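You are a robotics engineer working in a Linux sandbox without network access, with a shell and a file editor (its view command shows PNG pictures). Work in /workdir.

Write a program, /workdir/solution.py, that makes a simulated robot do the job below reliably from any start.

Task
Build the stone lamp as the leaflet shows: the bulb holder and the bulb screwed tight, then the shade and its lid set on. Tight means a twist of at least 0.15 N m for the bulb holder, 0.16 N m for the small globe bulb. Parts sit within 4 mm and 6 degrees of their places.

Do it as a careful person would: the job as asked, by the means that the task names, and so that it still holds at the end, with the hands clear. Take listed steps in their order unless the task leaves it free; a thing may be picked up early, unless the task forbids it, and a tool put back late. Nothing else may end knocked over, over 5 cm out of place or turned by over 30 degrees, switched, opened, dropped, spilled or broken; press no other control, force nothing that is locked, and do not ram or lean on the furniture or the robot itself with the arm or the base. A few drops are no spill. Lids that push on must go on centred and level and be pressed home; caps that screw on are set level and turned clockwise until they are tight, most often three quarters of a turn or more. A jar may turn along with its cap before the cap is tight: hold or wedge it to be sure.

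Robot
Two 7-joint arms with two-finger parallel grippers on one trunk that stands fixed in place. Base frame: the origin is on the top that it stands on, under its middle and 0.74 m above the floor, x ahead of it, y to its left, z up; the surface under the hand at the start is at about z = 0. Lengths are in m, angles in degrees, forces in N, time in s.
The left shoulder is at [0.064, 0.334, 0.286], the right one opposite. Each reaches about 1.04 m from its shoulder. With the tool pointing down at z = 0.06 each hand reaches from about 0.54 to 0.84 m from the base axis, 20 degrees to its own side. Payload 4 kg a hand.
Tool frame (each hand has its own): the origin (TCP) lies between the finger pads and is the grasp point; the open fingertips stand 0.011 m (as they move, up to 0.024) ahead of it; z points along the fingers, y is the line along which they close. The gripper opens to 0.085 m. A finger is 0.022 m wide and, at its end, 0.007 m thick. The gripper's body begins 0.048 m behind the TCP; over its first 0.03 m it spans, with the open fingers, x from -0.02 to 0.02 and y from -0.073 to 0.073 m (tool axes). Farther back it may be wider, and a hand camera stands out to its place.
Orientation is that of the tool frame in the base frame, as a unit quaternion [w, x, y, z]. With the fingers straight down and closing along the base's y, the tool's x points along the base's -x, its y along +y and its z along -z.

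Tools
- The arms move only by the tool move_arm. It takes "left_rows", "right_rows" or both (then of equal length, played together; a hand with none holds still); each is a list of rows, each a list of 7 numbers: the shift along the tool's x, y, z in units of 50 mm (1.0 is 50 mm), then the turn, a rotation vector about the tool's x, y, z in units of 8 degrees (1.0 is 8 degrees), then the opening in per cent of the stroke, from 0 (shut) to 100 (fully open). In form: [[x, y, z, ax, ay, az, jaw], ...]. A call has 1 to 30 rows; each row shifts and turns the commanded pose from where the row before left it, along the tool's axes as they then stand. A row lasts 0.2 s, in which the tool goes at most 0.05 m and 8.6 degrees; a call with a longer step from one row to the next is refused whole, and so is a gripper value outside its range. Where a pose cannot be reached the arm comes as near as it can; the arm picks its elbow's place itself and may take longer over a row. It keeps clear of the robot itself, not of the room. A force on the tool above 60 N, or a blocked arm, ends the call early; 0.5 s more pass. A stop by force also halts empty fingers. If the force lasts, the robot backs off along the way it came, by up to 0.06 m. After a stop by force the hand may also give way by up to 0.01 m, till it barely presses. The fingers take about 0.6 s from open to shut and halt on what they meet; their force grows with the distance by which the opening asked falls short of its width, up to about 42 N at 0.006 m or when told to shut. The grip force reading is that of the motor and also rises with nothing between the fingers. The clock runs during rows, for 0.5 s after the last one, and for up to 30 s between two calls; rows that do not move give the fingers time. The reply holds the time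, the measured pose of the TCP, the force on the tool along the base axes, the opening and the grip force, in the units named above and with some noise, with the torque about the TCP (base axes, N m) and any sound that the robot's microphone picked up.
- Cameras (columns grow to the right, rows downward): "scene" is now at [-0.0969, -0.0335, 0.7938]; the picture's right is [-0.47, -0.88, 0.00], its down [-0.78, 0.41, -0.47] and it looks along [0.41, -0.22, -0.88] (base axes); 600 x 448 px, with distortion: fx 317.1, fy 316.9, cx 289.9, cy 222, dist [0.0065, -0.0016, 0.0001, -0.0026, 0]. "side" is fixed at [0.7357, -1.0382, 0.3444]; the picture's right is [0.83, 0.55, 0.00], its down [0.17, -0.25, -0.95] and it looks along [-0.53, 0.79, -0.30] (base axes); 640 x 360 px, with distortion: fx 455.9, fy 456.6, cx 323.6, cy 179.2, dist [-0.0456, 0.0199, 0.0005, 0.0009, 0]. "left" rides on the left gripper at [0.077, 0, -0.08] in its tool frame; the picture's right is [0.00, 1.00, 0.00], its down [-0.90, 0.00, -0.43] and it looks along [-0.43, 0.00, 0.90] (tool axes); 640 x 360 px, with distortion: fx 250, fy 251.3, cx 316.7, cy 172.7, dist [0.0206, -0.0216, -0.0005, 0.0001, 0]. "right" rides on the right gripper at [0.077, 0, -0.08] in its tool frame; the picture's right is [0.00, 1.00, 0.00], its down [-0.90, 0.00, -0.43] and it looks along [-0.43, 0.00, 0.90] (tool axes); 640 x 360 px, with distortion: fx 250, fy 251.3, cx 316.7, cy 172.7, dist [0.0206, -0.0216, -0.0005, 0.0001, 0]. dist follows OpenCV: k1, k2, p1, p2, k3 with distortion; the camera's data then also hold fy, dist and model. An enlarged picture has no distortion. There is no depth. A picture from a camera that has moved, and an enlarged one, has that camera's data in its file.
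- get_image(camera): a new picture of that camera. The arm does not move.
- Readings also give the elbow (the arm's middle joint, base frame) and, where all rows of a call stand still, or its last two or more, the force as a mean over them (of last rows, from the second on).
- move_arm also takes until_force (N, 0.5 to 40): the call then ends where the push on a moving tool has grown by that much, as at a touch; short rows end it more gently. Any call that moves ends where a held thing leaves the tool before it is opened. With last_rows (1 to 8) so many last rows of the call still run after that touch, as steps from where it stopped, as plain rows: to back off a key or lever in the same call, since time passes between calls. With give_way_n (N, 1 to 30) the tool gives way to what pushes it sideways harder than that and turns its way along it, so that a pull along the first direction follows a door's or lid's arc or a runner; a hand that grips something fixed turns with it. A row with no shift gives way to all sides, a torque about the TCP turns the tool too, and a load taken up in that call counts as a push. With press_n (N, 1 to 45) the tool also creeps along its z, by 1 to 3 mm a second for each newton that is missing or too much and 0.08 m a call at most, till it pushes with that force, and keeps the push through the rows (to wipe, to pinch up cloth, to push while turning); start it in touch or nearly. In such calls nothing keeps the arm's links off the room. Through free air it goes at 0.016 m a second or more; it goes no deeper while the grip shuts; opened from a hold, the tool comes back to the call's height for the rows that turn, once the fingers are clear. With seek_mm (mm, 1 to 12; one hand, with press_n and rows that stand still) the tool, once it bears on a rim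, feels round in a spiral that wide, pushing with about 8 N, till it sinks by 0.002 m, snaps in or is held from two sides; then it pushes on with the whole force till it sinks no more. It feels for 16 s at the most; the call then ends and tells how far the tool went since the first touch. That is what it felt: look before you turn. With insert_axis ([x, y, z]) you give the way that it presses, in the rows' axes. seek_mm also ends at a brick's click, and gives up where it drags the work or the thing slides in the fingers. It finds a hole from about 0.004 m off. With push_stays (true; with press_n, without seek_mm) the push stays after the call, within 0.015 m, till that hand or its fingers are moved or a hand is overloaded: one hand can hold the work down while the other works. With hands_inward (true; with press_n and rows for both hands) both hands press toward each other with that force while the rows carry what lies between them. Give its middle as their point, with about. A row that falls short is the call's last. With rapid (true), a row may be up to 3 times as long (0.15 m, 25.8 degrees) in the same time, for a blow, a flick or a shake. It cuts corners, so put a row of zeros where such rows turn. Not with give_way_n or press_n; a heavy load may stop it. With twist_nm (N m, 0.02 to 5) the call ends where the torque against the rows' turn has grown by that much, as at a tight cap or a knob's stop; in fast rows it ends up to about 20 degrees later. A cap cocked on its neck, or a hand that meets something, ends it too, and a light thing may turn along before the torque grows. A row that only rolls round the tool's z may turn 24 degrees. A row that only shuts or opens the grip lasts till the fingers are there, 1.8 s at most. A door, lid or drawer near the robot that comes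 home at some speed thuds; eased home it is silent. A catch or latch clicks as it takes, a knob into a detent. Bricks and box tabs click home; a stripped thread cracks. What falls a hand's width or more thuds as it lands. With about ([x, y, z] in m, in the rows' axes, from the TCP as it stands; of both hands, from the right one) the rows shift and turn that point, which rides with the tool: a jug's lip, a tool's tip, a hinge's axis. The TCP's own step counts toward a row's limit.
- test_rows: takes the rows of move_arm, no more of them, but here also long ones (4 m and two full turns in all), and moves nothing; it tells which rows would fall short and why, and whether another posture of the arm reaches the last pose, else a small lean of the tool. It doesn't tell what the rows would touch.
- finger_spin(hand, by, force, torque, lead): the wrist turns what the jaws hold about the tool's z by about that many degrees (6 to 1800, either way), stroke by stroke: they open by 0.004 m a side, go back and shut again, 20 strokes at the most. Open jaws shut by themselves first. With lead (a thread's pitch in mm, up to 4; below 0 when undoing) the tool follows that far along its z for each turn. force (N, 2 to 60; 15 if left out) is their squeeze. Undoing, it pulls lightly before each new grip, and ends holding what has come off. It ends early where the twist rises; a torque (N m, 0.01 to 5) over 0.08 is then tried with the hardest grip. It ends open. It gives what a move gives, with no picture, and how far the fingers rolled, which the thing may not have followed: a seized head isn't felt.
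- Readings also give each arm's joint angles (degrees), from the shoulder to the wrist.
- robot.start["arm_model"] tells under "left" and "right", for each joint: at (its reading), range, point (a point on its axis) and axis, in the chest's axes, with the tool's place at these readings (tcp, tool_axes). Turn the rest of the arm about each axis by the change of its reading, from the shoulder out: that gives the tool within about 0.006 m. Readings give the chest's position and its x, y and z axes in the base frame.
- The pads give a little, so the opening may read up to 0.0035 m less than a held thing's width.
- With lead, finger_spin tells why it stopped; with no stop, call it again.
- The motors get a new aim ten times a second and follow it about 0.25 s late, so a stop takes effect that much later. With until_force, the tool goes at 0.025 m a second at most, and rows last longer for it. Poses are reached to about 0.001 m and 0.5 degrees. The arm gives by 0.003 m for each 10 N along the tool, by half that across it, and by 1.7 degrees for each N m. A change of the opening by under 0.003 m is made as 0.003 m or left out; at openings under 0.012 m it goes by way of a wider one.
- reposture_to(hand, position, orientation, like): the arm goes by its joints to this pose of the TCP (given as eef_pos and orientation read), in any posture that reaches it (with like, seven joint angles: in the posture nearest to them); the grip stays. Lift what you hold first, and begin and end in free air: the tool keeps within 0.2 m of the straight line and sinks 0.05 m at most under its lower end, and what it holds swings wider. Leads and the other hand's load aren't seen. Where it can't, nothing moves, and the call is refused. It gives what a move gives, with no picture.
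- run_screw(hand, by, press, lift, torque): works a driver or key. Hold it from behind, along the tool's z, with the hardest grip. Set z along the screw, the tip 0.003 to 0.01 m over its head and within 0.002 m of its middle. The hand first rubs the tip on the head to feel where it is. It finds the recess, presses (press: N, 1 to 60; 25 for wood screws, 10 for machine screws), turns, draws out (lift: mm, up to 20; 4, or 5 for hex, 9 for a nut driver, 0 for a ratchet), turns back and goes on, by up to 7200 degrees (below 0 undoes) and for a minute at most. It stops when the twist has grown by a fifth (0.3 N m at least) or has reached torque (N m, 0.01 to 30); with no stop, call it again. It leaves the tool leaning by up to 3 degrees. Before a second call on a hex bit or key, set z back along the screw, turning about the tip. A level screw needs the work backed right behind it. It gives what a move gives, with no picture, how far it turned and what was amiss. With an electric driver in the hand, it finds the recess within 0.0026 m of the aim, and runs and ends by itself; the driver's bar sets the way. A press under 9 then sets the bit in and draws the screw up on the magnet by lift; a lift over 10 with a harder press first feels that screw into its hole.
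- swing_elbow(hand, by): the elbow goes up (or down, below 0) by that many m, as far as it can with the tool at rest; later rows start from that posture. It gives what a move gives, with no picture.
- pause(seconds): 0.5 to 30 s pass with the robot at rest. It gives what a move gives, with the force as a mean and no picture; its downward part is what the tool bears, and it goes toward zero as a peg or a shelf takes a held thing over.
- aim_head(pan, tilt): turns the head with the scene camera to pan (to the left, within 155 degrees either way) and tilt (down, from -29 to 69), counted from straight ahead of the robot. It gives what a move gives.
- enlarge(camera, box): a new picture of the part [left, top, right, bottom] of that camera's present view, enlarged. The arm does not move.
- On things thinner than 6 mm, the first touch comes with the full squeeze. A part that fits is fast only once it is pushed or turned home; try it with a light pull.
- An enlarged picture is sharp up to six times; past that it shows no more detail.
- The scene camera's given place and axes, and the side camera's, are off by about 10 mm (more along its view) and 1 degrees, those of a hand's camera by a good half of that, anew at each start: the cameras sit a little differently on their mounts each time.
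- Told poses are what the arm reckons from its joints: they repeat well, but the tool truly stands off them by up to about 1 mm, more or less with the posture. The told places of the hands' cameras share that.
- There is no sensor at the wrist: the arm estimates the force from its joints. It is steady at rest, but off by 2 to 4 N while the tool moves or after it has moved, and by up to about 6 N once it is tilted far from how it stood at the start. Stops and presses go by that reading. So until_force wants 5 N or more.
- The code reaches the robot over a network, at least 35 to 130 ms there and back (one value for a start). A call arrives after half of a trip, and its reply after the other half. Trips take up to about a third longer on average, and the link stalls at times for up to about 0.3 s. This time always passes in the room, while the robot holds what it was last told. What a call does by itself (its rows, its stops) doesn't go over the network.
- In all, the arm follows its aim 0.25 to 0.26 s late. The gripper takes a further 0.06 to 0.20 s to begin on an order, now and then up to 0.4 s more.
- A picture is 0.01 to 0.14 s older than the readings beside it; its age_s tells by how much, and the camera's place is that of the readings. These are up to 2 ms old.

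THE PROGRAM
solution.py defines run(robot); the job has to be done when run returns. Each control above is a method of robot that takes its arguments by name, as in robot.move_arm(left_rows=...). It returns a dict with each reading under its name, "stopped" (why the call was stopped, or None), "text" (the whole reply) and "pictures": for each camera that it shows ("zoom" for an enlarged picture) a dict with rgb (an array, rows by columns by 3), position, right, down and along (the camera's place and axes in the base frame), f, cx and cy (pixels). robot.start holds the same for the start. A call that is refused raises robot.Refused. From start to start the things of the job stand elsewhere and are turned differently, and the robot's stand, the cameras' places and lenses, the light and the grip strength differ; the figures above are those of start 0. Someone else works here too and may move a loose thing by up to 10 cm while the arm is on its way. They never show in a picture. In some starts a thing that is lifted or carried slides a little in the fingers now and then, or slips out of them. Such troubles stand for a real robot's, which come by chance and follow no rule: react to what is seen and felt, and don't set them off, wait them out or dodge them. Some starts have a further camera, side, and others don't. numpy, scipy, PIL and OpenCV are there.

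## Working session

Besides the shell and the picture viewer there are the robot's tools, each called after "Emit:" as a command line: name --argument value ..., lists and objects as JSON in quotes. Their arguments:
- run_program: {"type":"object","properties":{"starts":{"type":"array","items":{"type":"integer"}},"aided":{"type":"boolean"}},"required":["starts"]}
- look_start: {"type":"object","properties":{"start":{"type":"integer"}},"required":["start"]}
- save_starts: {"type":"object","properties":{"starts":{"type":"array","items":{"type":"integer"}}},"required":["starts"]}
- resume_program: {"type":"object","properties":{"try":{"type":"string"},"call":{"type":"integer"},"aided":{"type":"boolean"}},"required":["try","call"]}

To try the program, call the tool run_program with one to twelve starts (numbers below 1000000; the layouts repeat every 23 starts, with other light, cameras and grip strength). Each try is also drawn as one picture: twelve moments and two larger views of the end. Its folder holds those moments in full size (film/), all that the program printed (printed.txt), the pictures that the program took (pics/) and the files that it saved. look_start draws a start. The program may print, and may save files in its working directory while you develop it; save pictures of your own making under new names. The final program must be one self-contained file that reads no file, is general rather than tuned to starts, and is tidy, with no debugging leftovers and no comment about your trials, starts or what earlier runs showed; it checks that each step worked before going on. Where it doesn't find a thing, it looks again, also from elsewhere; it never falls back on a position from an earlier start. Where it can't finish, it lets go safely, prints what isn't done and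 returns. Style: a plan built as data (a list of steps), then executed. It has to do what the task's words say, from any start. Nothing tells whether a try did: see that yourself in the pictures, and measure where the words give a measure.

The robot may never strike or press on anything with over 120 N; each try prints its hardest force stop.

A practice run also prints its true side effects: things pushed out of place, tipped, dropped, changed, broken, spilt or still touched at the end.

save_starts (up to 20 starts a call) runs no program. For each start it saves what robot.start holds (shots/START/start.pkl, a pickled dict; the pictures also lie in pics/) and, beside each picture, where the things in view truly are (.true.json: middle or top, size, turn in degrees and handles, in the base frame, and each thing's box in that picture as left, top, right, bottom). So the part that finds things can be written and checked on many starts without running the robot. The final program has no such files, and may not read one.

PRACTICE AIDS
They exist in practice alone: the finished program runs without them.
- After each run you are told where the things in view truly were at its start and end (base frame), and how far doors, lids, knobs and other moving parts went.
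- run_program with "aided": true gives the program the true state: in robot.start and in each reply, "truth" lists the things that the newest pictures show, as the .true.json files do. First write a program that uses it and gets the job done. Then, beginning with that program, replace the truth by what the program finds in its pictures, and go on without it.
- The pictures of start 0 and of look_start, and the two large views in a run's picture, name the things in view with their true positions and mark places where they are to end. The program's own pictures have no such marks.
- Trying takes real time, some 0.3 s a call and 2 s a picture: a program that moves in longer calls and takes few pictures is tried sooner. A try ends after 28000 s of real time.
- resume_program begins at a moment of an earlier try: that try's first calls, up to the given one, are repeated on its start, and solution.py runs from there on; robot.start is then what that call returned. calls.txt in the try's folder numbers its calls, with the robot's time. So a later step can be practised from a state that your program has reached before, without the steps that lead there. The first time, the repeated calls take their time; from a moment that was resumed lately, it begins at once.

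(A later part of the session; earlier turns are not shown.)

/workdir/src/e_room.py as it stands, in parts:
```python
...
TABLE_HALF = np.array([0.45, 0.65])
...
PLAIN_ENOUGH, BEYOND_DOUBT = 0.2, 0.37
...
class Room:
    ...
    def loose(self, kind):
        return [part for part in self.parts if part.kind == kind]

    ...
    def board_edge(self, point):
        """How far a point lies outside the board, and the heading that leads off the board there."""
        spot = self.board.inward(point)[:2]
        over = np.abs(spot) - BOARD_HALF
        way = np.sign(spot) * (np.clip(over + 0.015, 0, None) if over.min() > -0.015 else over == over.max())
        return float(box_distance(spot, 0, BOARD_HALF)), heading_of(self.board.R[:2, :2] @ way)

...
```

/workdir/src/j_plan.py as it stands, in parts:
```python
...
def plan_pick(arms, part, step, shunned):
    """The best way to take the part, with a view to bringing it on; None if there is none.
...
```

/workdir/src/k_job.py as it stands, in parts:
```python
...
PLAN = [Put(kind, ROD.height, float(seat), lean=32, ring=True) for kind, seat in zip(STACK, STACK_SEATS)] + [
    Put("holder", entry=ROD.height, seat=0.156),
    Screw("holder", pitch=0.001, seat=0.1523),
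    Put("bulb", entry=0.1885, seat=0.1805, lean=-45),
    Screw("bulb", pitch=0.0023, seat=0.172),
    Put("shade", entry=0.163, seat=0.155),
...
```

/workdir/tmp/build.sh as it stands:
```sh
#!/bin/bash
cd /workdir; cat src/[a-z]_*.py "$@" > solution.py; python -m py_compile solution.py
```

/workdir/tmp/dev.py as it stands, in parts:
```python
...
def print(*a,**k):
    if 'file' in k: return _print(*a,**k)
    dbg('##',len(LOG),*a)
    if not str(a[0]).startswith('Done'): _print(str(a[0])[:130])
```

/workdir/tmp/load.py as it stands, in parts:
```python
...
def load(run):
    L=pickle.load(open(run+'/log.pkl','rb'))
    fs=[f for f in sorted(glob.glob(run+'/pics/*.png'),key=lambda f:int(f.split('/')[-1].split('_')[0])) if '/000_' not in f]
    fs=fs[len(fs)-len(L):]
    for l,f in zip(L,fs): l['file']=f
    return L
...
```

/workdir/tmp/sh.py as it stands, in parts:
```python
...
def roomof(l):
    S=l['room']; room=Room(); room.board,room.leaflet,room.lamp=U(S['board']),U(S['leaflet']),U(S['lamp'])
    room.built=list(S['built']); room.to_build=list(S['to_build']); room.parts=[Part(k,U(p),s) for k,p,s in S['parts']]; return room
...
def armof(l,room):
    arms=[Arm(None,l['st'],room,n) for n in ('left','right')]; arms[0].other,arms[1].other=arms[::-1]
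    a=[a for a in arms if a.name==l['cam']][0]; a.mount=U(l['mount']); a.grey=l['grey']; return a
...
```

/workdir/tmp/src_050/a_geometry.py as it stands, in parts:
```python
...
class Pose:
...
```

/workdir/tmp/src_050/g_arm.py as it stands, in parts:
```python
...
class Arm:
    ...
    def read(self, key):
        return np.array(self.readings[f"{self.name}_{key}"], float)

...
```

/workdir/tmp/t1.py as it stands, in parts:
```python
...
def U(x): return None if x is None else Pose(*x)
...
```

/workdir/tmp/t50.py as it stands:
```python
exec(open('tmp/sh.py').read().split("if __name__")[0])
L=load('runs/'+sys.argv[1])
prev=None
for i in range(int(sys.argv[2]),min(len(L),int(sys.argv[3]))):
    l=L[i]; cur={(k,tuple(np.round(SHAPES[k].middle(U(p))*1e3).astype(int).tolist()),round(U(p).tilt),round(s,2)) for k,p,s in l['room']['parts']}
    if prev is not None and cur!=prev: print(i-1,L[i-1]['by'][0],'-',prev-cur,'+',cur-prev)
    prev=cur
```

```bash
cd /workdir; for s in 99 95 98; do echo "== $s"; grep -v "lamp pic\|grip pic\|release z\|Done" runs/053_start$s/dbg.txt | cut -c1-150 | sed -n '3,70p' | grep -v "stone left\|stone right\|seated" | uniq -f3; done; python tmp/t50.py 053_start99 170 240 | head -40
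```

```text
== 99
   ! left move_arm [] 123.3 stopped in row 3 (left hand): the held thing left the tool; the comman  [147.5, 74.7, 90.8] 
## 61 Trying again to put the green stone on: the green stone slipped out of the left hand.
1 spacer right pic 72 at [385.8, -494.6, 16.5] tilt 0 score 0.59 lean 32.0 slant 32 cost 1.29 space 35.5 slack 14 err [-0.2, -0.6, -0.5] tilt 0/0
no perch possible -0.00029999998514540493
3 spacer left pic 82 at [229.3, -374.2, 16.5] tilt 0 score 0.63 lean 32.0 slant 32 cost 1.03 space 17.1 slack 40 err [1.3, 1.8, -0.5] tilt 0/0
## 89 Trying again to put the spacer on: TEST perch on red stone.
3 spacer left pic 91 at [265.0, -214.0, 81.0] tilt 0 score 0.55 lean 15.0 slant 15 cost 1.75 space 4.4 slack 41 err [1.0, 1.0, 0.0] tilt 0/0
   ! left move_arm ['until_force'] 379.0 stopped in row 4 (left hand): the force on the tool changed by as much  [248.8, -209.6, 188.0] 
5 spacer left pic 101 at [281.8, -405.1, 16.5] tilt 0 score 0.6 lean 32.0 slant 32 cost 1.04 space 21.2 slack 23 err [0.8, 1.9, -0.5] tilt 0/0
## 104 Trying again to put the spacer on: TEST perch on blue stone.
5 spacer left pic 107 at [265.6, -213.0, 103.0] tilt 0 score 0.41 lean 15.0 slant 15 cost 5.35 space 5.9 slack 38 err [0.6, 1.0, -0.0] tilt 0/0
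7 spacer left pic 117 at [312.6, -365.1, 16.5] tilt 0 score 0.58 lean 32.0 slant 32 cost 1.13 space 11.7 slack 14 err [-0.4, 1.9, -0.5] tilt 0/0
## 120 Trying again to put the spacer on: TEST perch on yellow stone.
   inspect pic 122 not on the lamp ['m0.04 off1.9 dz1.1 tilt16.2', 'm0.07 off1.1 dz0.8 tilt16.5']
## 128 Trying again to put the spacer on: it is not on the lamp.
7 spacer left pic 129 at [294.2, -326.1, 16.5] tilt 0 score 0.55 lean 15.0 slant 15 cost 1.03 space 27.4 slack 38 err [0.2, 1.9, -0.5] tilt 0/0
## 138 Trying again to put the spacer on: no hand can get at the spacer.
9 spacer left SLIDE [-0.0, -55.0, 0.0] pic 143 at [422.9, -218.9, 11.4] slant 0
## 144 Trying again to put the spacer on: the spacer was hemmed in and had to be slid out first.
## 163 Trying again to put the spacer on: the spacer is not where it was seen.
## 294 Stopped put the spacer on: it did not work in several attempts
== 95
   ! right move_arm ['until_force'] 132.5 stopped in row 4 (right hand): the force on the tool changed by as muc  [248.5, 82.3, 195.4] 
1 spacer right pic 71 at [417.6, 19.8, 10.3] tilt 43 score 0.5 lean 45.0 slant 2 cost 1.4 space 4.8 slack 26 err [-0.4, -0.2, -0.7] tilt 43/43
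no perch possible -0.0010187599109485745
3 spacer left pic 85 at [226.4, -195.1, 16.5] tilt 0 score 0.44 lean 32.0 slant 32 cost 1.02 space 11.9 slack 19 err [0.4, 1.9, -0.5] tilt 0/0
## 90 Trying again to put the spacer on: TEST perch on red stone.
   inspect pic 93 not on the lamp ['m0.03 off1.1 dz0.4 tilt2.8', 'm0.01 off0.3 dz-0.2 tilt8.3']
## 106 Trying again to put the spacer on: it is not on the lamp.
3 spacer left SLIDE [55.0, 0.0, 0.0] pic 109 at [262.6, 87.5, 81.0] slant 45
   ! left move_arm ['until_force'] 406.4 stopped in row 10 (left hand): the force on the tool changed by as muc  [271.8, 95.5, 109.1] 
## 110 Trying again to put the spacer on: the spacer was hemmed in and had to be slid out first.
## 118 Trying again to put the spacer on: no hand can get at the spacer.
## 212 Stopped put the spacer on: it did not work in several attempts
== 98
   ! right move_arm ['until_force'] 145.8 stopped in row 30 (right hand): the force on the tool changed by as mu  [246.8, 31.9, 88.9] 
1 spacer left pic 72 at [267.8, -219.7, 16.5] tilt 0 score 0.51 lean 32.0 slant 32 cost 1.02 space 26.8 slack 23 err [0.8, 0.3, -0.5] tilt 0/0
## 75 Trying again to put the spacer on: TEST perch on green stone.
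1 spacer left pic 77 at [271.9, 36.7, 59.0] tilt 0 score 0.6 lean 15.0 slant 15 cost 1.92 space 8.1 slack 20 err [0.9, -0.3, 0.0] tilt 0/0
   ! right move_arm ['until_force'] 288.1 stopped in row 4 (right hand): the force on the tool changed by as muc  [248.6, 31.4, 194.9] 
3 spacer left pic 87 at [388.8, -293.6, 16.5] tilt 0 score 0.39 lean 32.0 slant 32 cost 1.02 space 38.4 slack 25 err [0.8, 0.4, -0.5] tilt 0/0
## 92 Trying again to put the spacer on: TEST perch on red stone.
3 spacer left pic 94 at [261.4, 48.9, 81.0] tilt 0 score 0.49 lean 15.0 slant 15 cost 1.69 space 5.6 slack 18 err [1.4, -0.1, 0.0] tilt 0/0
5 spacer right pic 104 at [407.3, -58.7, 16.5] tilt 0 score 0.49 lean 0.0 slant 0 cost 0.91 space 15.4 slack 21 err [0.3, 0.3, -0.5] tilt 0/0
## 107 Trying again to put the spacer on: TEST perch on blue stone.
   ! right move_arm [] 490.4 None thud, thud [266.8, 34.8, 129.5] 
   inspect pic 109 not on the lamp ['m0.01 off1.7 dz-0.9 tilt16.3', 'm0.01 off2.0 dz1.3 tilt20.2']
## 132 Stopped put the spacer on: the spacer is nowhere to be seen
171 examine - set() + {('spacer', (421, -225, 5), 0, 0.37)}
172 scan - {('spacer', (421, -225, 5), 0, 0.37)} + set()
173 examine - set() + {('spacer', (420, -223, 4), 0, 0.53)}
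174 scan - {('spacer', (420, -223, 4), 0, 0.53)} + set()
178 examine - set() + {('spacer', (419, -225, 5), 0, 0.47)}
179 scan - {('spacer', (419, -225, 5), 0, 0.47)} + set()
180 examine - set() + {('spacer', (420, -223, 4), 0, 0.6)}
182 scan - {('spacer', (420, -223, 4), 0, 0.6)} + set()
186 examine - set() + {('spacer', (420, -225, 5), 0, 0.49)}
187 scan - {('spacer', (420, -225, 5), 0, 0.49)} + set()
188 examine - set() + {('spacer', (420, -224, 4), 0, 0.57)}
189 scan - {('spacer', (420, -224, 4), 0, 0.57)} + set()
193 examine - set() + {('spacer', (420, -225, 5), 0, 0.49)}
194 scan - {('spacer', (420, -225, 5), 0, 0.49)} + set()
195 examine - set() + {('spacer', (420, -223, 4), 0, 0.58)}
196 scan - {('spacer', (420, -223, 4), 0, 0.58)} + set()
198 examine - set() + {('spacer', (421, -225, 5), 0, 0.37)}
199 scan - {('spacer', (421, -225, 5), 0, 0.37)} + set()
200 examine - set() + {('spacer', (420, -225, 5), 0, 0.57)}
202 scan - {('spacer', (420, -225, 5), 0, 0.57)} + set()
206 examine - set() + {('spacer', (420, -225, 5), 0, 0.48)}
207 scan - {('spacer', (420, -225, 5), 0, 0.48)} + set()
208 examine - set() + {('spacer', (420, -223, 4), 0, 0.6)}
209 scan - {('spacer', (420, -223, 4), 0, 0.6)} + set()
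211 examine - set() + {('spacer', (421, -225, 5), 0, 0.37)}
212 scan - {('spacer', (421, -225, 5), 0, 0.37)} + set()
213 examine - set() + {('spacer', (420, -223, 4), 0, 0.55)}
214 scan - {('spacer', (420, -223, 4), 0, 0.55)} + set()
218 examine - set() + {('spacer', (420, -225, 5), 0, 0.49)}
219 scan - {('spacer', (420, -225, 5), 0, 0.49)} + set()
220 examine - set() + {('spacer', (420, -223, 4), 0, 0.56)}
222 scan - {('spacer', (420, -223, 4), 0, 0.56)} + set()
226 examine - set() + {('spacer', (420, -225, 5), 0, 0.48)}
227 scan - {('spacer', (420, -225, 5), 0, 0.48)} + set()
228 examine - set() + {('spacer', (420, -223, 4), 0, 0.59)}
229 scan - {('spacer', (420, -223, 4), 0, 0.59)} + set()
231 examine - set() + {('spacer', (421, -225, 5), 0, 0.37)}
232 scan - {('spacer', (421, -225, 5), 0, 0.37)} + set()
233 examine - set() + {('spacer', (420, -223, 4), 0, 0.56)}
234 scan - {('spacer', (420, -223, 4), 0, 0.56)} + set()
```

```bash
cd /workdir; cat > tmp/t64.py <<'E'
exec(open('tmp/sh.py').read().rsplit('if __name__',1)[0])
L=load('runs/053_start99')
for i in (172,173,174,175,179,180,181,182): 
    l=L[i]; print(i,l['cam'],l['by'],np.round(l['st'][l['cam']+'_eef_pos'],3),[(k,(p[0]*1e3).round(1).tolist(),round(Pose(*p).tilt),round(s,2)) for k,p,s in l['room']['parts'] if 'spa' in k], U(l['room']['board']).p.round(4))
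for i,j in ((174,173),(181,180),(179,178)):
    room=roomof(L[i]); room.board=U(L[i]['room']['board']); a=armof(L[j],room); part=room.loose('spacer')[0]; print('edge',room.board_edge(part.middle))
    for arms in ([a],[a.other],[a,a.other]):
        t=time.time();k=plan_pick(arms,part,PLAN[9],[]); print(i,[x.name for x in arms],k and (k.arm.name,k.slide,k.drawn,round(k.cost,2),round(180-k.tool.tilt),round(k.space,4),k.at_hand,k.held and round(k.held.tilt)),round(time.time()-t))
E
python tmp/t64.py; python tmp/sh.py 053_start99 3 172 173 179 180 
```

```text
172 left ['scan', 'aim', 'fetch'] [ 0.398 -0.224  0.089] [('spacer', [421.0, -224.9, 0.0], 0, 0.37)] [ 0.2784 -0.2459  0.    ]
173 left ['examine', 'aim', 'fetch'] [ 0.398 -0.224  0.089] [] [ 0.2794 -0.2459  0.    ]
174 right ['scan', 'aim', 'fetch'] [ 0.382 -0.187  0.076] [('spacer', [420.0, -223.1, -0.0], 0, 0.53)] [ 0.2794 -0.2459  0.    ]
175 right ['scan', 'search', 'choose'] [ 0.263 -0.245  0.286] [] [ 0.278  -0.2453  0.    ]
179 left ['scan', 'aim', 'fetch'] [ 0.392 -0.224  0.088] [('spacer', [419.5, -225.1, 0.0], 0, 0.47)] [ 0.278  -0.2453  0.    ]
180 left ['examine', 'aim', 'fetch'] [ 0.392 -0.224  0.088] [] [ 0.2794 -0.2453  0.    ]
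181 left ['scan', 'put', 'run'] [ 0.393 -0.224  0.237] [('spacer', [419.9, -223.2, -0.0], 0, 0.6)] [ 0.2794 -0.2453  0.    ]
182 right ['scan', 'aim', 'fetch'] [ 0.383 -0.187  0.076] [('spacer', [419.9, -223.2, -0.0], 0, 0.6)] [ 0.2794 -0.2453  0.    ]
edge (0.010645167924904497, -0.03131284295800875)
174 ['left'] None 4
174 ['right'] ('right', array([-5.5109106e-18, -3.0000000e-02,  1.8369702e-18]), True, np.float64(2.71), 45, 0.0, False, None) 2
174 ['left', 'right'] ('right', array([-5.5109106e-18, -3.0000000e-02,  1.8369702e-18]), True, np.float64(2.71), 45, 0.0, False, None) 5
edge (0.01055812830135705, -0.031313079694271946)
181 ['left'] None 4
181 ['right'] ('right', array([-5.5109106e-18, -3.0000000e-02,  1.8369702e-18]), True, np.float64(2.7), 45, 0.0, False, None) 2
181 ['left', 'right'] ('right', array([-5.5109106e-18, -3.0000000e-02,  1.8369702e-18]), True, np.float64(2.7), 45, 0.0, False, None) 4
edge (0.011511225115141105, -0.03131295837900882)
179 ['right'] ('right', array([-1.01033361e-17, -5.50000000e-02,  3.36777870e-18]), True, np.float64(2.79), 25, 0.0, False, None) 2
179 ['left'] ('left', array([-1.01033361e-17, -5.50000000e-02,  3.36777870e-18]), True, np.float64(2.7), 25, 0.0, False, None) 2
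179 ['right', 'left'] ('left', array([-1.01033361e-17, -5.50000000e-02,  3.36777870e-18]), True, np.float64(2.7), 25, 0.0, False, None) 2
```

View /workdir/tmp/a.png

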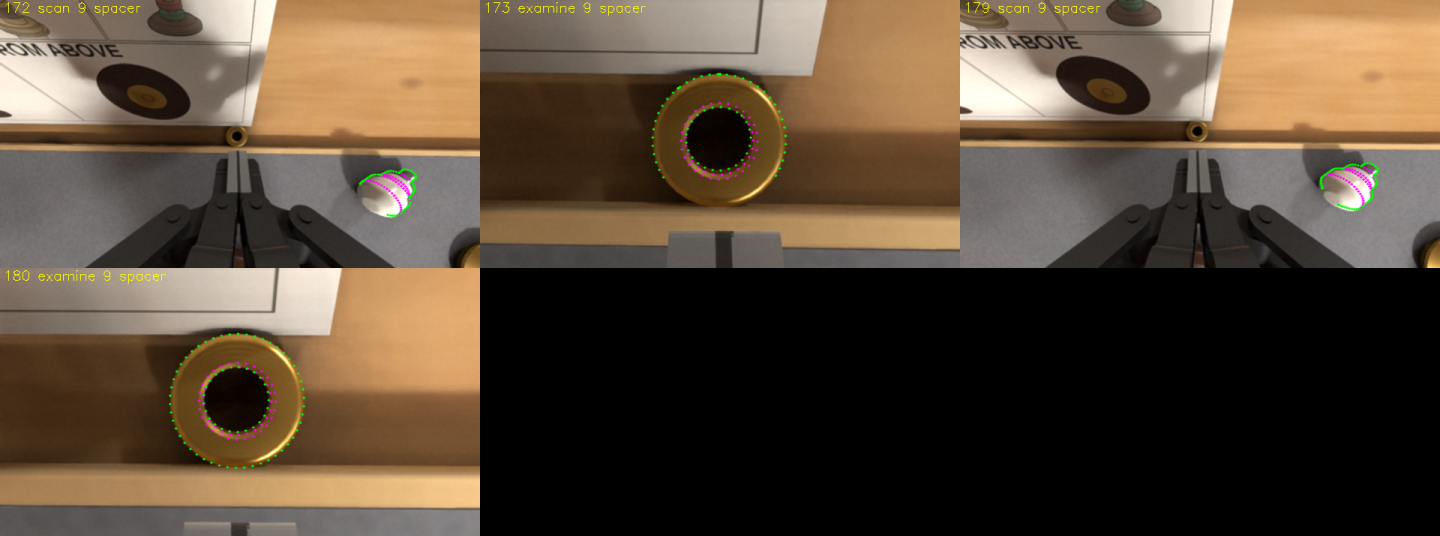

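```bash
cd /workdir; rm -rf tmp/src_054; cp -r src tmp/src_054; tmp/build.sh tmp/dev.py
```

```text
(no output)
```

Emit:
run_program --starts '[104,105,106,107,108,109,110,111,112,113,114,115]'

```text
start 104: the program ran to its end; ended at 1276 s after 729 calls; force stops 0; side effects: none; picture: runs/054_start104/film.png
truly, at the start (base frame, m): green stone disc middle [0.415, 0.392, 0.019], turned -79.0 degrees; brass spacer middle [0.387, 0.059, 0.017], turned 56.0 degrees; red stone disc middle [0.244, 0.51, 0.016], turned 71.0 degrees; brass spacer middle [0.354, -0.152, 0.017], turned 89.0 degrees; blue stone disc middle [0.373, 0.305, 0.019], turned -2.0 degrees; brass spacer middle [0.479, -0.109, 0.017], turned -79.0 degrees; yellow stone disc middle [0.46, 0.49, 0.019], turned 29.0 degrees; brass spacer middle [0.537, 0.132, 0.005], turned 147.0 degrees; purple stone disc middle [0.465, 0.274, 0.019], turned 5.0 degrees; brass spacer middle [0.41, -0.164, 0.017], turned -76.0 degrees; white stone disc middle [0.244, 0.376, 0.016], turned 117.0 degrees; amber lamp shade middle [0.509, -0.207, 0.046], turned -78.0 degrees; brass shade lid middle [0.427, -0.034, 0.026], turned 155.0 degrees; bulb holder middle [0.299, 0.067, 0.03], turned -84.0 degrees; small globe bulb middle [0.437, -0.255, 0.013], turned -39.0 degrees; lamp leaflet middle [0.627, 0.37, 0.133], turned -90.0 degrees
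truly, at the end (base frame, m): green stone disc middle [0.346, 0.186, 0.047], turned -55.0 degrees; brass spacer middle [0.345, 0.185, 0.102], turned 64.0 degrees; red stone disc middle [0.346, 0.186, 0.069], turned -70.0 degrees; brass spacer middle [0.346, 0.185, 0.124], turned 110.0 degrees; blue stone disc middle [0.345, 0.186, 0.091], turned -22.0 degrees; brass spacer middle [0.346, 0.185, 0.08], turned -53.0 degrees; yellow stone disc middle [0.346, 0.186, 0.113], turned 23.0 degrees; brass spacer middle [0.346, 0.186, 0.058], turned 171.0 degrees; purple stone disc middle [0.345, 0.186, 0.135], turned 15.0 degrees; brass spacer middle [0.346, 0.186, 0.146], turned -66.0 degrees; white stone disc middle [0.346, 0.186, 0.157], turned 56.0 degrees; amber lamp shade middle [0.346, 0.186, 0.205], turned -18.0 degrees; brass shade lid middle [0.347, 0.186, 0.256], turned 170.0 degrees; bulb holder middle [0.346, 0.186, 0.181], turned 161.0 degrees; small globe bulb middle [0.346, 0.186, 0.213], turned 94.0 degrees
truly, parts that move: iron heat dial turns from 0 (shut) to 270 (open) degrees: 0 at the start, 0 to 0 on the way, 0 at the end
Trying again to put the spacer on: the spacer was hemmed in and had to be slid out first.
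cpu 135 t 1275.6 pics 152 calls 577 built 15

start 105: the program ran to its end; ended at 1190 s after 648 calls; force stops 0; side effects: none; picture: runs/054_start105/film.png
truly, at the start (base frame, m): green stone disc middle [0.255, 0.106, 0.019], turned 92.0 degrees; brass spacer middle [0.398, -0.284, 0.017], turned 7.0 degrees; red stone disc middle [0.17, 0.116, 0.016], turned 155.0 degrees; brass spacer middle [0.292, -0.395, 0.017], turned -80.0 degrees; blue stone disc middle [0.155, -0.01, 0.019], turned 72.0 degrees; brass spacer middle [0.393, -0.516, 0.017], turned -122.0 degrees; yellow stone disc middle [0.34, 0.029, 0.019], turned 120.0 degrees; brass spacer middle [0.403, -0.47, 0.017], turned -167.0 degrees; purple stone disc middle [0.138, -0.122, 0.014], turned 29.0 degrees; brass spacer middle [0.293, -0.314, 0.017], turned 127.0 degrees; white stone disc middle [0.25, -0.097, 0.019], turned 80.0 degrees; amber lamp shade middle [0.308, -0.631, 0.046], turned -115.0 degrees; brass shade lid middle [0.365, -0.368, 0.026], turned -77.0 degrees; bulb holder middle [0.208, -0.426, 0.03], turned 45.0 degrees; small globe bulb middle [0.393, -0.575, 0.026], turned -143.0 degrees; lamp leaflet middle [0.529, -0.029, 0.133], turned -89.0 degrees
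truly, at the end (base frame, m): green stone disc middle [0.246, -0.213, 0.047], turned 91.0 degrees; brass spacer middle [0.246, -0.213, 0.058], turned -25.0 degrees; red stone disc middle [0.247, -0.213, 0.069], turned -91.0 degrees; brass spacer middle [0.246, -0.213, 0.08], turned -70.0 degrees; blue stone disc middle [0.246, -0.213, 0.091], turned 81.0 degrees; brass spacer middle [0.246, -0.213, 0.124], turned -130.0 degrees; yellow stone disc middle [0.246, -0.212, 0.113], turned 113.0 degrees; brass spacer middle [0.246, -0.213, 0.146], turned -161.0 degrees; purple stone disc middle [0.246, -0.213, 0.135], turned 122.0 degrees; brass spacer middle [0.246, -0.213, 0.102], turned 125.0 degrees; white stone disc middle [0.246, -0.213, 0.157], turned 44.0 degrees; amber lamp shade middle [0.247, -0.212, 0.205], turned -25.0 degrees; brass shade lid middle [0.247, -0.212, 0.256], turned -47.0 degrees; bulb holder middle [0.246, -0.213, 0.181], turned -3.0 degrees; small globe bulb middle [0.246, -0.213, 0.213], turned -91.0 degrees
cpu 118 t 1189.9 pics 152 calls 496 built 15

start 106: the program ran to its end; ended at 1434 s after 866 calls; force stops 0; side effects: none; picture: runs/054_start106/film.png
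truly, at the start (base frame, m): green stone disc middle [0.332, 0.26, 0.019], turned -75.0 degrees; brass spacer middle [0.424, -0.09, 0.005], turned 4.0 degrees; red stone disc middle [0.202, 0.427, 0.014], turned 180.0 degrees; brass spacer middle [0.4, 0.015, 0.017], turned -38.0 degrees; blue stone disc middle [0.181, 0.204, 0.019], turned 102.0 degrees; brass spacer middle [0.272, -0.308, 0.017], turned 168.0 degrees; yellow stone disc middle [0.354, 0.363, 0.019], turned -97.0 degrees; brass spacer middle [0.349, 0.018, 0.017], turned 117.0 degrees; purple stone disc middle [0.365, 0.171, 0.019], turned -100.0 degrees; brass spacer middle [0.317, -0.35, 0.005], turned -99.0 degrees; white stone disc middle [0.349, 0.434, 0.007], turned 12.0 degrees; amber lamp shade middle [0.305, -0.242, 0.051], turned 24.0 degrees; brass shade lid middle [0.23, -0.024, 0.026], turned -88.0 degrees; bulb holder middle [0.202, -0.17, 0.03], turned -90.0 degrees; small globe bulb middle [0.372, -0.331, 0.013], turned -148.0 degrees; lamp leaflet middle [0.527, 0.27, 0.133], turned -90.0 degrees
truly, at the end (base frame, m): green stone disc middle [0.245, 0.087, 0.047], turned -64.0 degrees; brass spacer middle [0.246, 0.087, 0.058], turned 47.0 degrees; red stone disc middle [0.246, 0.087, 0.069], turned -177.0 degrees; brass spacer middle [0.246, 0.087, 0.102], turned -39.0 degrees; blue stone disc middle [0.246, 0.087, 0.091], turned 72.0 degrees; brass spacer middle [0.246, 0.087, 0.08], turned 127.0 degrees; yellow stone disc middle [0.245, 0.087, 0.113], turned -115.0 degrees; brass spacer middle [0.246, 0.087, 0.146], turned 77.0 degrees; purple stone disc middle [0.246, 0.087, 0.135], turned -105.0 degrees; brass spacer middle [0.246, 0.087, 0.124], turned -73.0 degrees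; white stone disc middle [0.246, 0.087, 0.157], turned 6.0 degrees; amber lamp shade middle [0.247, 0.087, 0.205], turned 24.0 degrees; brass shade lid middle [0.246, 0.087, 0.256], turned -74.0 degrees; bulb holder middle [0.246, 0.087, 0.181], turned 161.0 degrees; small globe bulb middle [0.246, 0.087, 0.213], turned -63.0 degrees; lamp leaflet middle [0.527, 0.27, 0.133], turned -90.0 degrees
truly, parts that move: iron heat dial turns from 0 (shut) to 270 (open) degrees: 0 at the start, 0 to 0 on the way, 0 at the end
Trying again to put the red stone on: the fingers met something on the way to the red stone.
cpu 131 t 1434.3 pics 162 calls 704 built 15

start 107: the program ran to its end; ended at 1339 s after 859 calls; force stops 0; side effects: none; picture: runs/054_start107/film.png
truly, at the start (base frame, m): green stone disc middle [0.358, 0.28, 0.019], turned 141.0 degrees; brass spacer middle [0.301, -0.158, 0.017], turned 43.0 degrees; red stone disc middle [0.304, 0.39, 0.019], turned 83.0 degrees; brass spacer middle [0.348, -0.175, 0.017], turned -133.0 degrees; blue stone disc middle [0.229, 0.239, 0.019], turned -16.0 degrees; brass spacer middle [0.424, -0.221, 0.005], turned 60.0 degrees; yellow stone disc middle [0.387, 0.381, 0.019], turned -14.0 degrees; brass spacer middle [0.395, -0.154, 0.017], turned 177.0 degrees; purple stone disc middle [0.369, 0.194, 0.019], turned -57.0 degrees; brass spacer middle [0.425, -0.336, 0.005], turned -89.0 degrees; white stone disc middle [0.22, 0.376, 0.019], turned -50.0 degrees; amber lamp shade middle [0.246, -0.341, 0.045], turned -77.0 degrees; brass shade lid middle [0.252, -0.026, 0.026], turned -81.0 degrees; bulb holder middle [0.214, -0.132, 0.03], turned -162.0 degrees; small globe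 bulb middle [0.396, -0.01, 0.025], turned -151.0 degrees; lamp leaflet middle [0.527, 0.27, 0.133], turned -90.0 degrees
truly, at the end (base frame, m): green stone disc middle [0.246, 0.085, 0.047], turned 153.0 degrees; brass spacer middle [0.246, 0.085, 0.146], turned 25.0 degrees; red stone disc middle [0.245, 0.085, 0.069], turned 85.0 degrees; brass spacer middle [0.246, 0.085, 0.124], turned -164.0 degrees; blue stone disc middle [0.246, 0.085, 0.091], turned -51.0 degrees; brass spacer middle [0.245, 0.084, 0.08], turned 90.0 degrees; yellow stone disc middle [0.246, 0.084, 0.113], turned 24.0 degrees; brass spacer middle [0.245, 0.085, 0.102], turned -165.0 degrees; purple stone disc middle [0.246, 0.085, 0.135], turned 9.0 degrees; brass spacer middle [0.245, 0.084, 0.058], turned -36.0 degrees; white stone disc middle [0.246, 0.085, 0.157], turned -108.0 degrees; amber lamp shade middle [0.244, 0.084, 0.205], turned -17.0 degrees; brass shade lid middle [0.245, 0.084, 0.256], turned -76.0 degrees; bulb holder middle [0.245, 0.085, 0.181], turned 92.0 degrees; small globe bulb middle [0.245, 0.085, 0.213], turned -40.0 degrees; lamp leaflet middle [0.527, 0.27, 0.133], turned -90.0 degrees
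Trying again to put the spacer on: the jaws closed to 0 mm, which is not the spacer's width.
Trying again to put the holder on: the holder slipped out of the left hand.
cpu 124 t 1338.9 pics 152 calls 707 built 15

start 108: the program ran to its end; ended at 1514 s after 963 calls; force stops 0; side effects: none; picture: runs/054_start108/film.png
truly, at the start (base frame, m): green stone disc middle [0.155, 0.01, 0.019], turned -81.0 degrees; brass spacer middle [0.282, -0.419, 0.017], turned 5.0 degrees; red stone disc middle [0.172, 0.095, 0.019], turned -135.0 degrees; brass spacer middle [0.322, -0.407, 0.017], turned 49.0 degrees; blue stone disc middle [0.181, -0.095, 0.019], turned -84.0 degrees; brass spacer middle [0.371, -0.305, 0.017], turned -116.0 degrees; yellow stone disc middle [0.375, 0.054, 0.019], turned 152.0 degrees; brass spacer middle [0.418, -0.384, 0.011], turned -89.0 degrees; purple stone disc middle [0.274, 0.108, 0.019], turned 5.0 degrees; brass spacer middle [0.284, -0.548, 0.017], turned 40.0 degrees; white stone disc middle [0.267, 0.019, 0.019], turned 179.0 degrees; amber lamp shade middle [0.369, -0.481, 0.051], turned 101.0 degrees; brass shade lid middle [0.221, -0.652, 0.014], turned 145.0 degrees; bulb holder middle [0.189, -0.391, 0.03], turned 19.0 degrees; small globe bulb middle [0.269, -0.346, 0.026], turned 19.0 degrees; lamp leaflet middle [0.532, -0.012, 0.133], turned -90.0 degrees
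truly, at the end (base frame, m): green stone disc middle [0.247, -0.216, 0.047], turned -70.0 degrees; brass spacer middle [0.247, -0.217, 0.102], turned -2.0 degrees; red stone disc middle [0.247, -0.217, 0.069], turned -141.0 degrees; brass spacer middle [0.247, -0.216, 0.146], turned -20.0 degrees; blue stone disc middle [0.247, -0.217, 0.091], turned -48.0 degrees; brass spacer middle [0.247, -0.216, 0.08], turned -136.0 degrees; yellow stone disc middle [0.246, -0.216, 0.113], turned -37.0 degrees; brass spacer middle [0.246, -0.217, 0.124], turned -2.0 degrees; purple stone disc middle [0.247, -0.216, 0.135], turned 25.0 degrees; brass spacer middle [0.247, -0.216, 0.058], turned 109.0 degrees; white stone disc middle [0.247, -0.217, 0.157], turned 167.0 degrees; amber lamp shade middle [0.247, -0.217, 0.205], turned 175.0 degrees; brass shade lid middle [0.247, -0.217, 0.256], turned -108.0 degrees; bulb holder middle [0.247, -0.217, 0.181], turned -119.0 degrees; small globe bulb middle [0.247, -0.217, 0.213], turned -61.0 degrees
truly, parts that move: iron heat dial turns from 0 (shut) to 270 (open) degrees: 0 at the start, 0 to 0 on the way, 0 at the end
cpu 164 t 1513.7 pics 173 calls 790 built 15

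start 109: the program ran to its end; ended at 1235 s after 711 calls; force stops 0; side effects: none; picture: runs/054_start109/film.png
truly, at the start (base frame, m): green stone disc middle [0.322, 0.213, 0.019], turned -58.0 degrees; brass spacer middle [0.406, 0.023, 0.017], turned 142.0 degrees; red stone disc middle [0.256, 0.416, 0.016], turned -57.0 degrees; brass spacer middle [0.42, -0.252, 0.01], turned 86.0 degrees; blue stone disc middle [0.21, 0.207, 0.019], turned 10.0 degrees; brass spacer middle [0.422, -0.054, 0.005], turned -31.0 degrees; yellow stone disc middle [0.341, 0.402, 0.019], turned -155.0 degrees; brass spacer middle [0.278, -0.173, 0.017], turned -140.0 degrees; purple stone disc middle [0.361, 0.116, 0.019], turned 14.0 degrees; brass spacer middle [0.285, -0.011, 0.017], turned 94.0 degrees; white stone disc middle [0.218, 0.334, 0.019], turned -12.0 degrees; amber lamp shade middle [0.401, -0.134, 0.051], turned -76.0 degrees; brass shade lid middle [0.368, -0.347, 0.014], turned -110.0 degrees; bulb holder middle [0.184, -0.152, 0.03], turned -163.0 degrees; small globe bulb middle [0.218, -0.064, 0.026], turned -176.0 degrees; lamp leaflet middle [0.531, 0.27, 0.133], turned -91.0 degrees
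truly, at the end (base frame, m): green stone disc middle [0.247, 0.085, 0.047], turned -43.0 degrees; brass spacer middle [0.247, 0.085, 0.08], turned 105.0 degrees; red stone disc middle [0.247, 0.085, 0.069], turned -153.0 degrees; brass spacer middle [0.247, 0.084, 0.058], turned -162.0 degrees; blue stone disc middle [0.246, 0.085, 0.091], turned -14.0 degrees; brass spacer middle [0.247, 0.085, 0.124], turned -58.0 degrees; yellow stone disc middle [0.247, 0.084, 0.113], turned -166.0 degrees; brass spacer middle [0.246, 0.085, 0.102], turned -149.0 degrees; purple stone disc middle [0.247, 0.085, 0.135], turned 41.0 degrees; brass spacer middle [0.247, 0.085, 0.146], turned 83.0 degrees; white stone disc middle [0.246, 0.085, 0.157], turned -54.0 degrees; amber lamp shade middle [0.247, 0.086, 0.205], turned -30.0 degrees; brass shade lid middle [0.247, 0.086, 0.256], turned -19.0 degrees; bulb holder middle [0.246, 0.085, 0.181], turned 88.0 degrees; small globe bulb middle [0.246, 0.085, 0.213], turned 8.0 degrees; lamp leaflet middle [0.531, 0.27, 0.133], turned -91.0 degrees
Trying again to put the spacer on: the spacer was hemmed in and had to be slid out first.
Trying again to put the purple stone on: the jaws closed to 0 mm, which is not the purple stone's width.
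cpu 126 t 1235.3 pics 151 calls 560 built 15

start 110: the program ran to its end; ended at 1173 s after 658 calls; force stops 0; side effects: none; picture: runs/054_start110/film.png
truly, at the start (base frame, m): green stone disc middle [0.44, -0.015, 0.019], turned -90.0 degrees; brass spacer middle [0.354, -0.443, 0.017], turned 12.0 degrees; red stone disc middle [0.304, 0.069, 0.019], turned -9.0 degrees; brass spacer middle [0.418, -0.544, 0.017], turned -1.0 degrees; blue stone disc middle [0.482, -0.19, 0.019], turned 149.0 degrees; brass spacer middle [0.406, -0.319, 0.017], turned -80.0 degrees; yellow stone disc middle [0.392, 0.055, 0.019], turned 19.0 degrees; brass spacer middle [0.399, -0.426, 0.017], turned 125.0 degrees; purple stone disc middle [0.43, -0.1, 0.019], turned 110.0 degrees; brass spacer middle [0.334, -0.654, 0.005], turned -28.0 degrees; white stone disc middle [0.474, 0.092, 0.019], turned -71.0 degrees; amber lamp shade middle [0.476, -0.634, 0.046], turned -25.0 degrees; brass shade lid middle [0.338, -0.352, 0.026], turned 154.0 degrees; bulb holder middle [0.287, -0.45, 0.03], turned 60.0 degrees; small globe bulb middle [0.493, -0.512, 0.025], turned 38.0 degrees; lamp leaflet middle [0.634, -0.009, 0.133], turned -90.0 degrees
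truly, at the end (base frame, m): green stone disc middle [0.346, -0.214, 0.047], turned -91.0 degrees; brass spacer middle [0.346, -0.215, 0.146], turned 30.0 degrees; red stone disc middle [0.347, -0.214, 0.069], turned -74.0 degrees; brass spacer middle [0.346, -0.215, 0.08], turned 52.0 degrees; blue stone disc middle [0.346, -0.215, 0.091], turned 124.0 degrees; brass spacer middle [0.347, -0.215, 0.102], turned -75.0 degrees; yellow stone disc middle [0.346, -0.214, 0.113], turned -35.0 degrees; brass spacer middle [0.346, -0.215, 0.124], turned 161.0 degrees; purple stone disc middle [0.347, -0.215, 0.135], turned 99.0 degrees; brass spacer middle [0.347, -0.214, 0.058], turned 60.0 degrees; white stone disc middle [0.346, -0.215, 0.157], turned -128.0 degrees; amber lamp shade middle [0.347, -0.214, 0.205], turned 48.0 degrees; brass shade lid middle [0.348, -0.214, 0.256], turned -162.0 degrees; bulb holder middle [0.346, -0.215, 0.181], turned -16.0 degrees; small globe bulb middle [0.346, -0.215, 0.213], turned 104.0 degrees
cpu 107 t 1172.7 pics 146 calls 512 built 15

start 111: the program ran to its end; ended at 1353 s after 730 calls; force stops 0; side effects: none; picture: runs/054_start111/film.png
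truly, at the start (base frame, m): green stone disc middle [0.299, 0.381, 0.019], turned -73.0 degrees; brass spacer middle [0.344, 0.049, 0.017], turned 11.0 degrees; red stone disc middle [0.142, 0.424, 0.016], turned 82.0 degrees; brass spacer middle [0.342, -0.25, 0.005], turned -136.0 degrees; blue stone disc middle [0.352, 0.194, 0.019], turned -175.0 degrees; brass spacer middle [0.288, -0.154, 0.017], turned 15.0 degrees; yellow stone disc middle [0.365, 0.54, 0.007], turned -103.0 degrees; brass spacer middle [0.345, -0.188, 0.017], turned 22.0 degrees; purple stone disc middle [0.33, 0.3, 0.019], turned 110.0 degrees; brass spacer middle [0.385, -0.119, 0.017], turned -147.0 degrees; white stone disc middle [0.197, 0.349, 0.019], turned 93.0 degrees; amber lamp shade middle [0.427, -0.206, 0.045], turned -61.0 degrees; brass shade lid middle [0.277, -0.246, 0.014], turned -2.0 degrees; bulb holder middle [0.183, -0.062, 0.03], turned 135.0 degrees; small globe bulb middle [0.265, 0.024, 0.025], turned 66.0 degrees; lamp leaflet middle [0.53, 0.394, 0.133], turned -90.0 degrees
truly, at the end (base frame, m): green stone disc middle [0.246, 0.184, 0.047], turned -74.0 degrees; brass spacer middle [0.247, 0.184, 0.058], turned 112.0 degrees; red stone disc middle [0.246, 0.185, 0.069], turned 93.0 degrees; brass spacer middle [0.246, 0.185, 0.146], turned -127.0 degrees; blue stone disc middle [0.246, 0.185, 0.091], turned -163.0 degrees; brass spacer middle [0.246, 0.185, 0.102], turned 44.0 degrees; yellow stone disc middle [0.246, 0.185, 0.113], turned 178.0 degrees; brass spacer middle [0.246, 0.185, 0.124], turned 50.0 degrees; purple stone disc middle [0.246, 0.184, 0.135], turned 106.0 degrees; brass spacer middle [0.246, 0.185, 0.08], turned -42.0 degrees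; white stone disc middle [0.246, 0.185, 0.157], turned 72.0 degrees; amber lamp shade middle [0.247, 0.185, 0.205], turned 15.0 degrees; brass shade lid middle [0.246, 0.185, 0.256], turned 15.0 degrees; bulb holder middle [0.246, 0.184, 0.181], turned 41.0 degrees; small globe bulb middle [0.246, 0.184, 0.213], turned 83.0 degrees; lamp leaflet middle [0.53, 0.394, 0.133], turned -90.0 degrees
truly, parts that move: iron heat dial turns from 0 (shut) to 270 (open) degrees: 0 at the start, 0 to 0 on the way, 0 at the end
Trying again to put the red stone on: the right hand does not get where it should.
cpu 201 t 1353.2 pics 199 calls 531 built 15

start 112: the program ran to its end; ended at 1442 s after 837 calls; force stops 0; side effects: none; picture: runs/054_start112/film.png
truly, at the start (base frame, m): green stone disc middle [0.478, -0.074, 0.019], turned 157.0 degrees; brass spacer middle [0.487, -0.514, 0.017], turned -26.0 degrees; red stone disc middle [0.279, 0.108, 0.019], turned -159.0 degrees; brass spacer middle [0.421, -0.33, 0.017], turned 167.0 degrees; blue stone disc middle [0.285, 0.022, 0.019], turned -86.0 degrees; brass spacer middle [0.32, -0.631, 0.005], turned -50.0 degrees; yellow stone disc middle [0.438, 0.126, 0.013], turned 129.0 degrees; brass spacer middle [0.373, -0.644, 0.005], turned -167.0 degrees; purple stone disc middle [0.237, -0.131, 0.014], turned 145.0 degrees; brass spacer middle [0.379, -0.426, 0.017], turned -40.0 degrees; white stone disc middle [0.491, -0.209, 0.019], turned 136.0 degrees; amber lamp shade middle [0.461, -0.64, 0.045], turned 72.0 degrees; brass shade lid middle [0.404, -0.494, 0.026], turned -176.0 degrees; bulb holder middle [0.289, -0.414, 0.03], turned -146.0 degrees; small globe bulb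 middle [0.374, -0.381, 0.026], turned -99.0 degrees; lamp leaflet middle [0.627, -0.03, 0.133], turned -90.0 degrees
truly, at the end (base frame, m): green stone disc middle [0.348, -0.214, 0.047], turned 155.0 degrees; brass spacer middle [0.348, -0.214, 0.058], turned -9.0 degrees; red stone disc middle [0.347, -0.214, 0.069], turned 138.0 degrees; brass spacer middle [0.347, -0.214, 0.08], turned 165.0 degrees; blue stone disc middle [0.347, -0.215, 0.091], turned -135.0 degrees; brass spacer middle [0.348, -0.214, 0.124], turned 19.0 degrees; yellow stone disc middle [0.347, -0.214, 0.113], turned 2.0 degrees; brass spacer middle [0.347, -0.214, 0.102], turned -99.0 degrees; purple stone disc middle [0.347, -0.214, 0.135], turned -174.0 degrees; brass spacer middle [0.347, -0.214, 0.146], turned 0.0 degrees; white stone disc middle [0.347, -0.214, 0.157], turned 130.0 degrees; amber lamp shade middle [0.347, -0.214, 0.205], turned 148.0 degrees; brass shade lid middle [0.347, -0.214, 0.256], turned -120.0 degrees; bulb holder middle [0.347, -0.214, 0.181], turned 134.0 degrees; small globe bulb middle [0.347, -0.214, 0.213], turned -119.0 degrees
truly, parts that move: iron heat dial turns from 0 (shut) to 270 (open) degrees: 0 at the start, 0 to 0 on the way, 0 at the end
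cpu 124 t 1441.7 pics 173 calls 664 built 15

start 113: the program ran to its end; ended at 1247 s after 655 calls; force stops 0; side effects: none; picture: runs/054_start113/film.png
truly, at the start (base frame, m): green stone disc middle [0.44, -0.015, 0.019], turned -90.0 degrees; brass spacer middle [0.413, -0.412, 0.017], turned -159.0 degrees; red stone disc middle [0.264, 0.096, 0.019], turned -136.0 degrees; brass spacer middle [0.403, -0.339, 0.017], turned 165.0 degrees; blue stone disc middle [0.396, 0.116, 0.017], turned 82.0 degrees; brass spacer middle [0.49, -0.253, 0.017], turned 24.0 degrees; yellow stone disc middle [0.47, 0.103, 0.019], turned 24.0 degrees; brass spacer middle [0.519, -0.52, 0.011], turned -73.0 degrees; purple stone disc middle [0.48, -0.106, 0.019], turned -116.0 degrees; brass spacer middle [0.322, -0.335, 0.017], turned -26.0 degrees; white stone disc middle [0.237, -0.036, 0.013], turned -31.0 degrees; amber lamp shade middle [0.523, -0.598, 0.046], turned 95.0 degrees; brass shade lid middle [0.33, -0.645, 0.014], turned -106.0 degrees; bulb holder middle [0.309, -0.448, 0.03], turned 113.0 degrees; small globe bulb middle [0.421, -0.652, 0.013], turned -24.0 degrees; lamp leaflet middle [0.622, -0.019, 0.133], turned -90.0 degrees
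truly, at the end (base frame, m): green stone disc middle [0.346, -0.214, 0.047], turned -92.0 degrees; brass spacer middle [0.346, -0.215, 0.058], turned 170.0 degrees; red stone disc middle [0.346, -0.214, 0.069], turned 158.0 degrees; brass spacer middle [0.345, -0.214, 0.08], turned 139.0 degrees; blue stone disc middle [0.346, -0.214, 0.091], turned -61.0 degrees; brass spacer middle [0.346, -0.215, 0.146], turned 25.0 degrees; yellow stone disc middle [0.346, -0.214, 0.113], turned -1.0 degrees; brass spacer middle [0.346, -0.215, 0.124], turned -19.0 degrees; purple stone disc middle [0.346, -0.214, 0.135], turned -157.0 degrees; brass spacer middle [0.346, -0.215, 0.102], turned -35.0 degrees; white stone disc middle [0.346, -0.214, 0.157], turned -117.0 degrees; amber lamp shade middle [0.347, -0.214, 0.205], turned 157.0 degrees; brass shade lid middle [0.348, -0.214, 0.256], turned -31.0 degrees; bulb holder middle [0.346, -0.214, 0.181], turned 50.0 degrees; small globe bulb middle [0.346, -0.214, 0.213], turned 92.0 degrees
Trying again to put the spacer on: the spacer was hemmed in and had to be slid out first.
cpu 126 t 1247.1 pics 152 calls 503 built 15

start 114: the program ran to its end; ended at 1387 s after 821 calls; force stops 0; side effects: none; picture: runs/054_start114/film.png
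truly, at the start (base frame, m): green stone disc middle [0.36, 0.362, 0.019], turned -64.0 degrees; brass spacer middle [0.453, -0.011, 0.017], turned 100.0 degrees; red stone disc middle [0.357, 0.493, 0.019], turned -105.0 degrees; brass spacer middle [0.523, 0.013, 0.005], turned -54.0 degrees; blue stone disc middle [0.269, 0.368, 0.019], turned 29.0 degrees; brass spacer middle [0.368, -0.228, 0.005], turned -115.0 degrees; yellow stone disc middle [0.249, 0.51, 0.016], turned 109.0 degrees; brass spacer middle [0.472, 0.093, 0.017], turned 54.0 degrees; purple stone disc middle [0.448, 0.305, 0.019], turned 156.0 degrees; brass spacer middle [0.536, 0.132, 0.005], turned 102.0 degrees; white stone disc middle [0.458, 0.459, 0.019], turned 59.0 degrees; amber lamp shade middle [0.44, -0.232, 0.046], turned -55.0 degrees; brass shade lid middle [0.387, 0.007, 0.026], turned 55.0 degrees; bulb holder middle [0.284, 0.035, 0.03], turned 8.0 degrees; small globe bulb middle [0.486, -0.114, 0.026], turned -166.0 degrees; lamp leaflet middle [0.627, 0.37, 0.133], turned -90.0 degrees
truly, at the end (base frame, m): green stone disc middle [0.347, 0.183, 0.047], turned -39.0 degrees; brass spacer middle [0.347, 0.183, 0.146], turned 110.0 degrees; red stone disc middle [0.347, 0.183, 0.069], turned -174.0 degrees; brass spacer middle [0.347, 0.183, 0.102], turned -68.0 degrees; blue stone disc middle [0.347, 0.184, 0.091], turned 1.0 degrees; brass spacer middle [0.346, 0.183, 0.124], turned -100.0 degrees; yellow stone disc middle [0.347, 0.183, 0.113], turned 6.0 degrees; brass spacer middle [0.346, 0.184, 0.058], turned 60.0 degrees; purple stone disc middle [0.347, 0.183, 0.135], turned 111.0 degrees; brass spacer middle [0.347, 0.184, 0.08], turned 89.0 degrees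; white stone disc middle [0.347, 0.183, 0.157], turned 12.0 degrees; amber lamp shade middle [0.348, 0.183, 0.205], turned 79.0 degrees; brass shade lid middle [0.348, 0.184, 0.256], turned 69.0 degrees; bulb holder middle [0.347, 0.183, 0.181], turned -106.0 degrees; small globe bulb middle [0.347, 0.183, 0.213], turned -20.0 degrees
Trying again to put the green stone on: the jaws closed to 0 mm, which is not the green stone's width.
Trying again to put the spacer on: the spacer slipped out of the left hand.
Trying again to put the spacer on: the spacer was hemmed in and had to be slid out first.
Trying again to put the spacer on: the spacer was hemmed in and had to be slid out first.
cpu 157 t 1386.8 pics 170 calls 651 built 15

start 115: the program ran to its end; ended at 1179 s after 654 calls; force stops 0; side effects: none; picture: runs/054_start115/film.png
truly, at the start (base frame, m): green stone disc middle [0.409, -0.009, 0.019], turned 180.0 degrees; brass spacer middle [0.458, -0.504, 0.017], turned -87.0 degrees; red stone disc middle [0.304, 0.035, 0.019], turned -161.0 degrees; brass spacer middle [0.417, -0.529, 0.017], turned 83.0 degrees; blue stone disc middle [0.28, -0.363, 0.019], turned -167.0 degrees; brass spacer middle [0.501, -0.466, 0.017], turned -122.0 degrees; yellow stone disc middle [0.322, 0.14, 0.007], turned -10.0 degrees; brass spacer middle [0.398, -0.421, 0.017], turned 120.0 degrees; purple stone disc middle [0.475, -0.084, 0.019], turned -130.0 degrees; brass spacer middle [0.357, -0.632, 0.005], turned 119.0 degrees; white stone disc middle [0.239, -0.046, 0.014], turned 131.0 degrees; amber lamp shade middle [0.375, -0.344, 0.051], turned 177.0 degrees; brass shade lid middle [0.503, -0.595, 0.026], turned -30.0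 degrees; bulb holder middle [0.302, -0.454, 0.03], turned 170.0 degrees; small globe bulb middle [0.431, -0.6, 0.025], turned -3.0 degrees; lamp leaflet middle [0.627, -0.03, 0.133], turned -90.0 degrees
truly, at the end (base frame, m): green stone disc middle [0.346, -0.215, 0.047], turned 178.0 degrees; brass spacer middle [0.346, -0.215, 0.146], turned -55.0 degrees; red stone disc middle [0.346, -0.214, 0.069], turned 146.0 degrees; brass spacer middle [0.346, -0.215, 0.124], turned 131.0 degrees; blue stone disc middle [0.346, -0.215, 0.091], turned -164.0 degrees; brass spacer middle [0.345, -0.215, 0.102], turned -88.0 degrees; yellow stone disc middle [0.345, -0.215, 0.113], turned -38.0 degrees; brass spacer middle [0.346, -0.215, 0.08], turned 141.0 degrees; purple stone disc middle [0.346, -0.214, 0.135], turned -172.0 degrees; brass spacer middle [0.346, -0.214, 0.058], turned 143.0 degrees; white stone disc middle [0.346, -0.215, 0.157], turned 45.0 degrees; amber lamp shade middle [0.347, -0.215, 0.205], turned -154.0 degrees; brass shade lid middle [0.347, -0.215, 0.256], turned 30.0 degrees; bulb holder middle [0.346, -0.215, 0.181], turned 107.0 degrees; small globe bulb middle [0.346, -0.215, 0.213], turned 89.0 degrees
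cpu 117 t 1179.4 pics 146 calls 508 built 15
```

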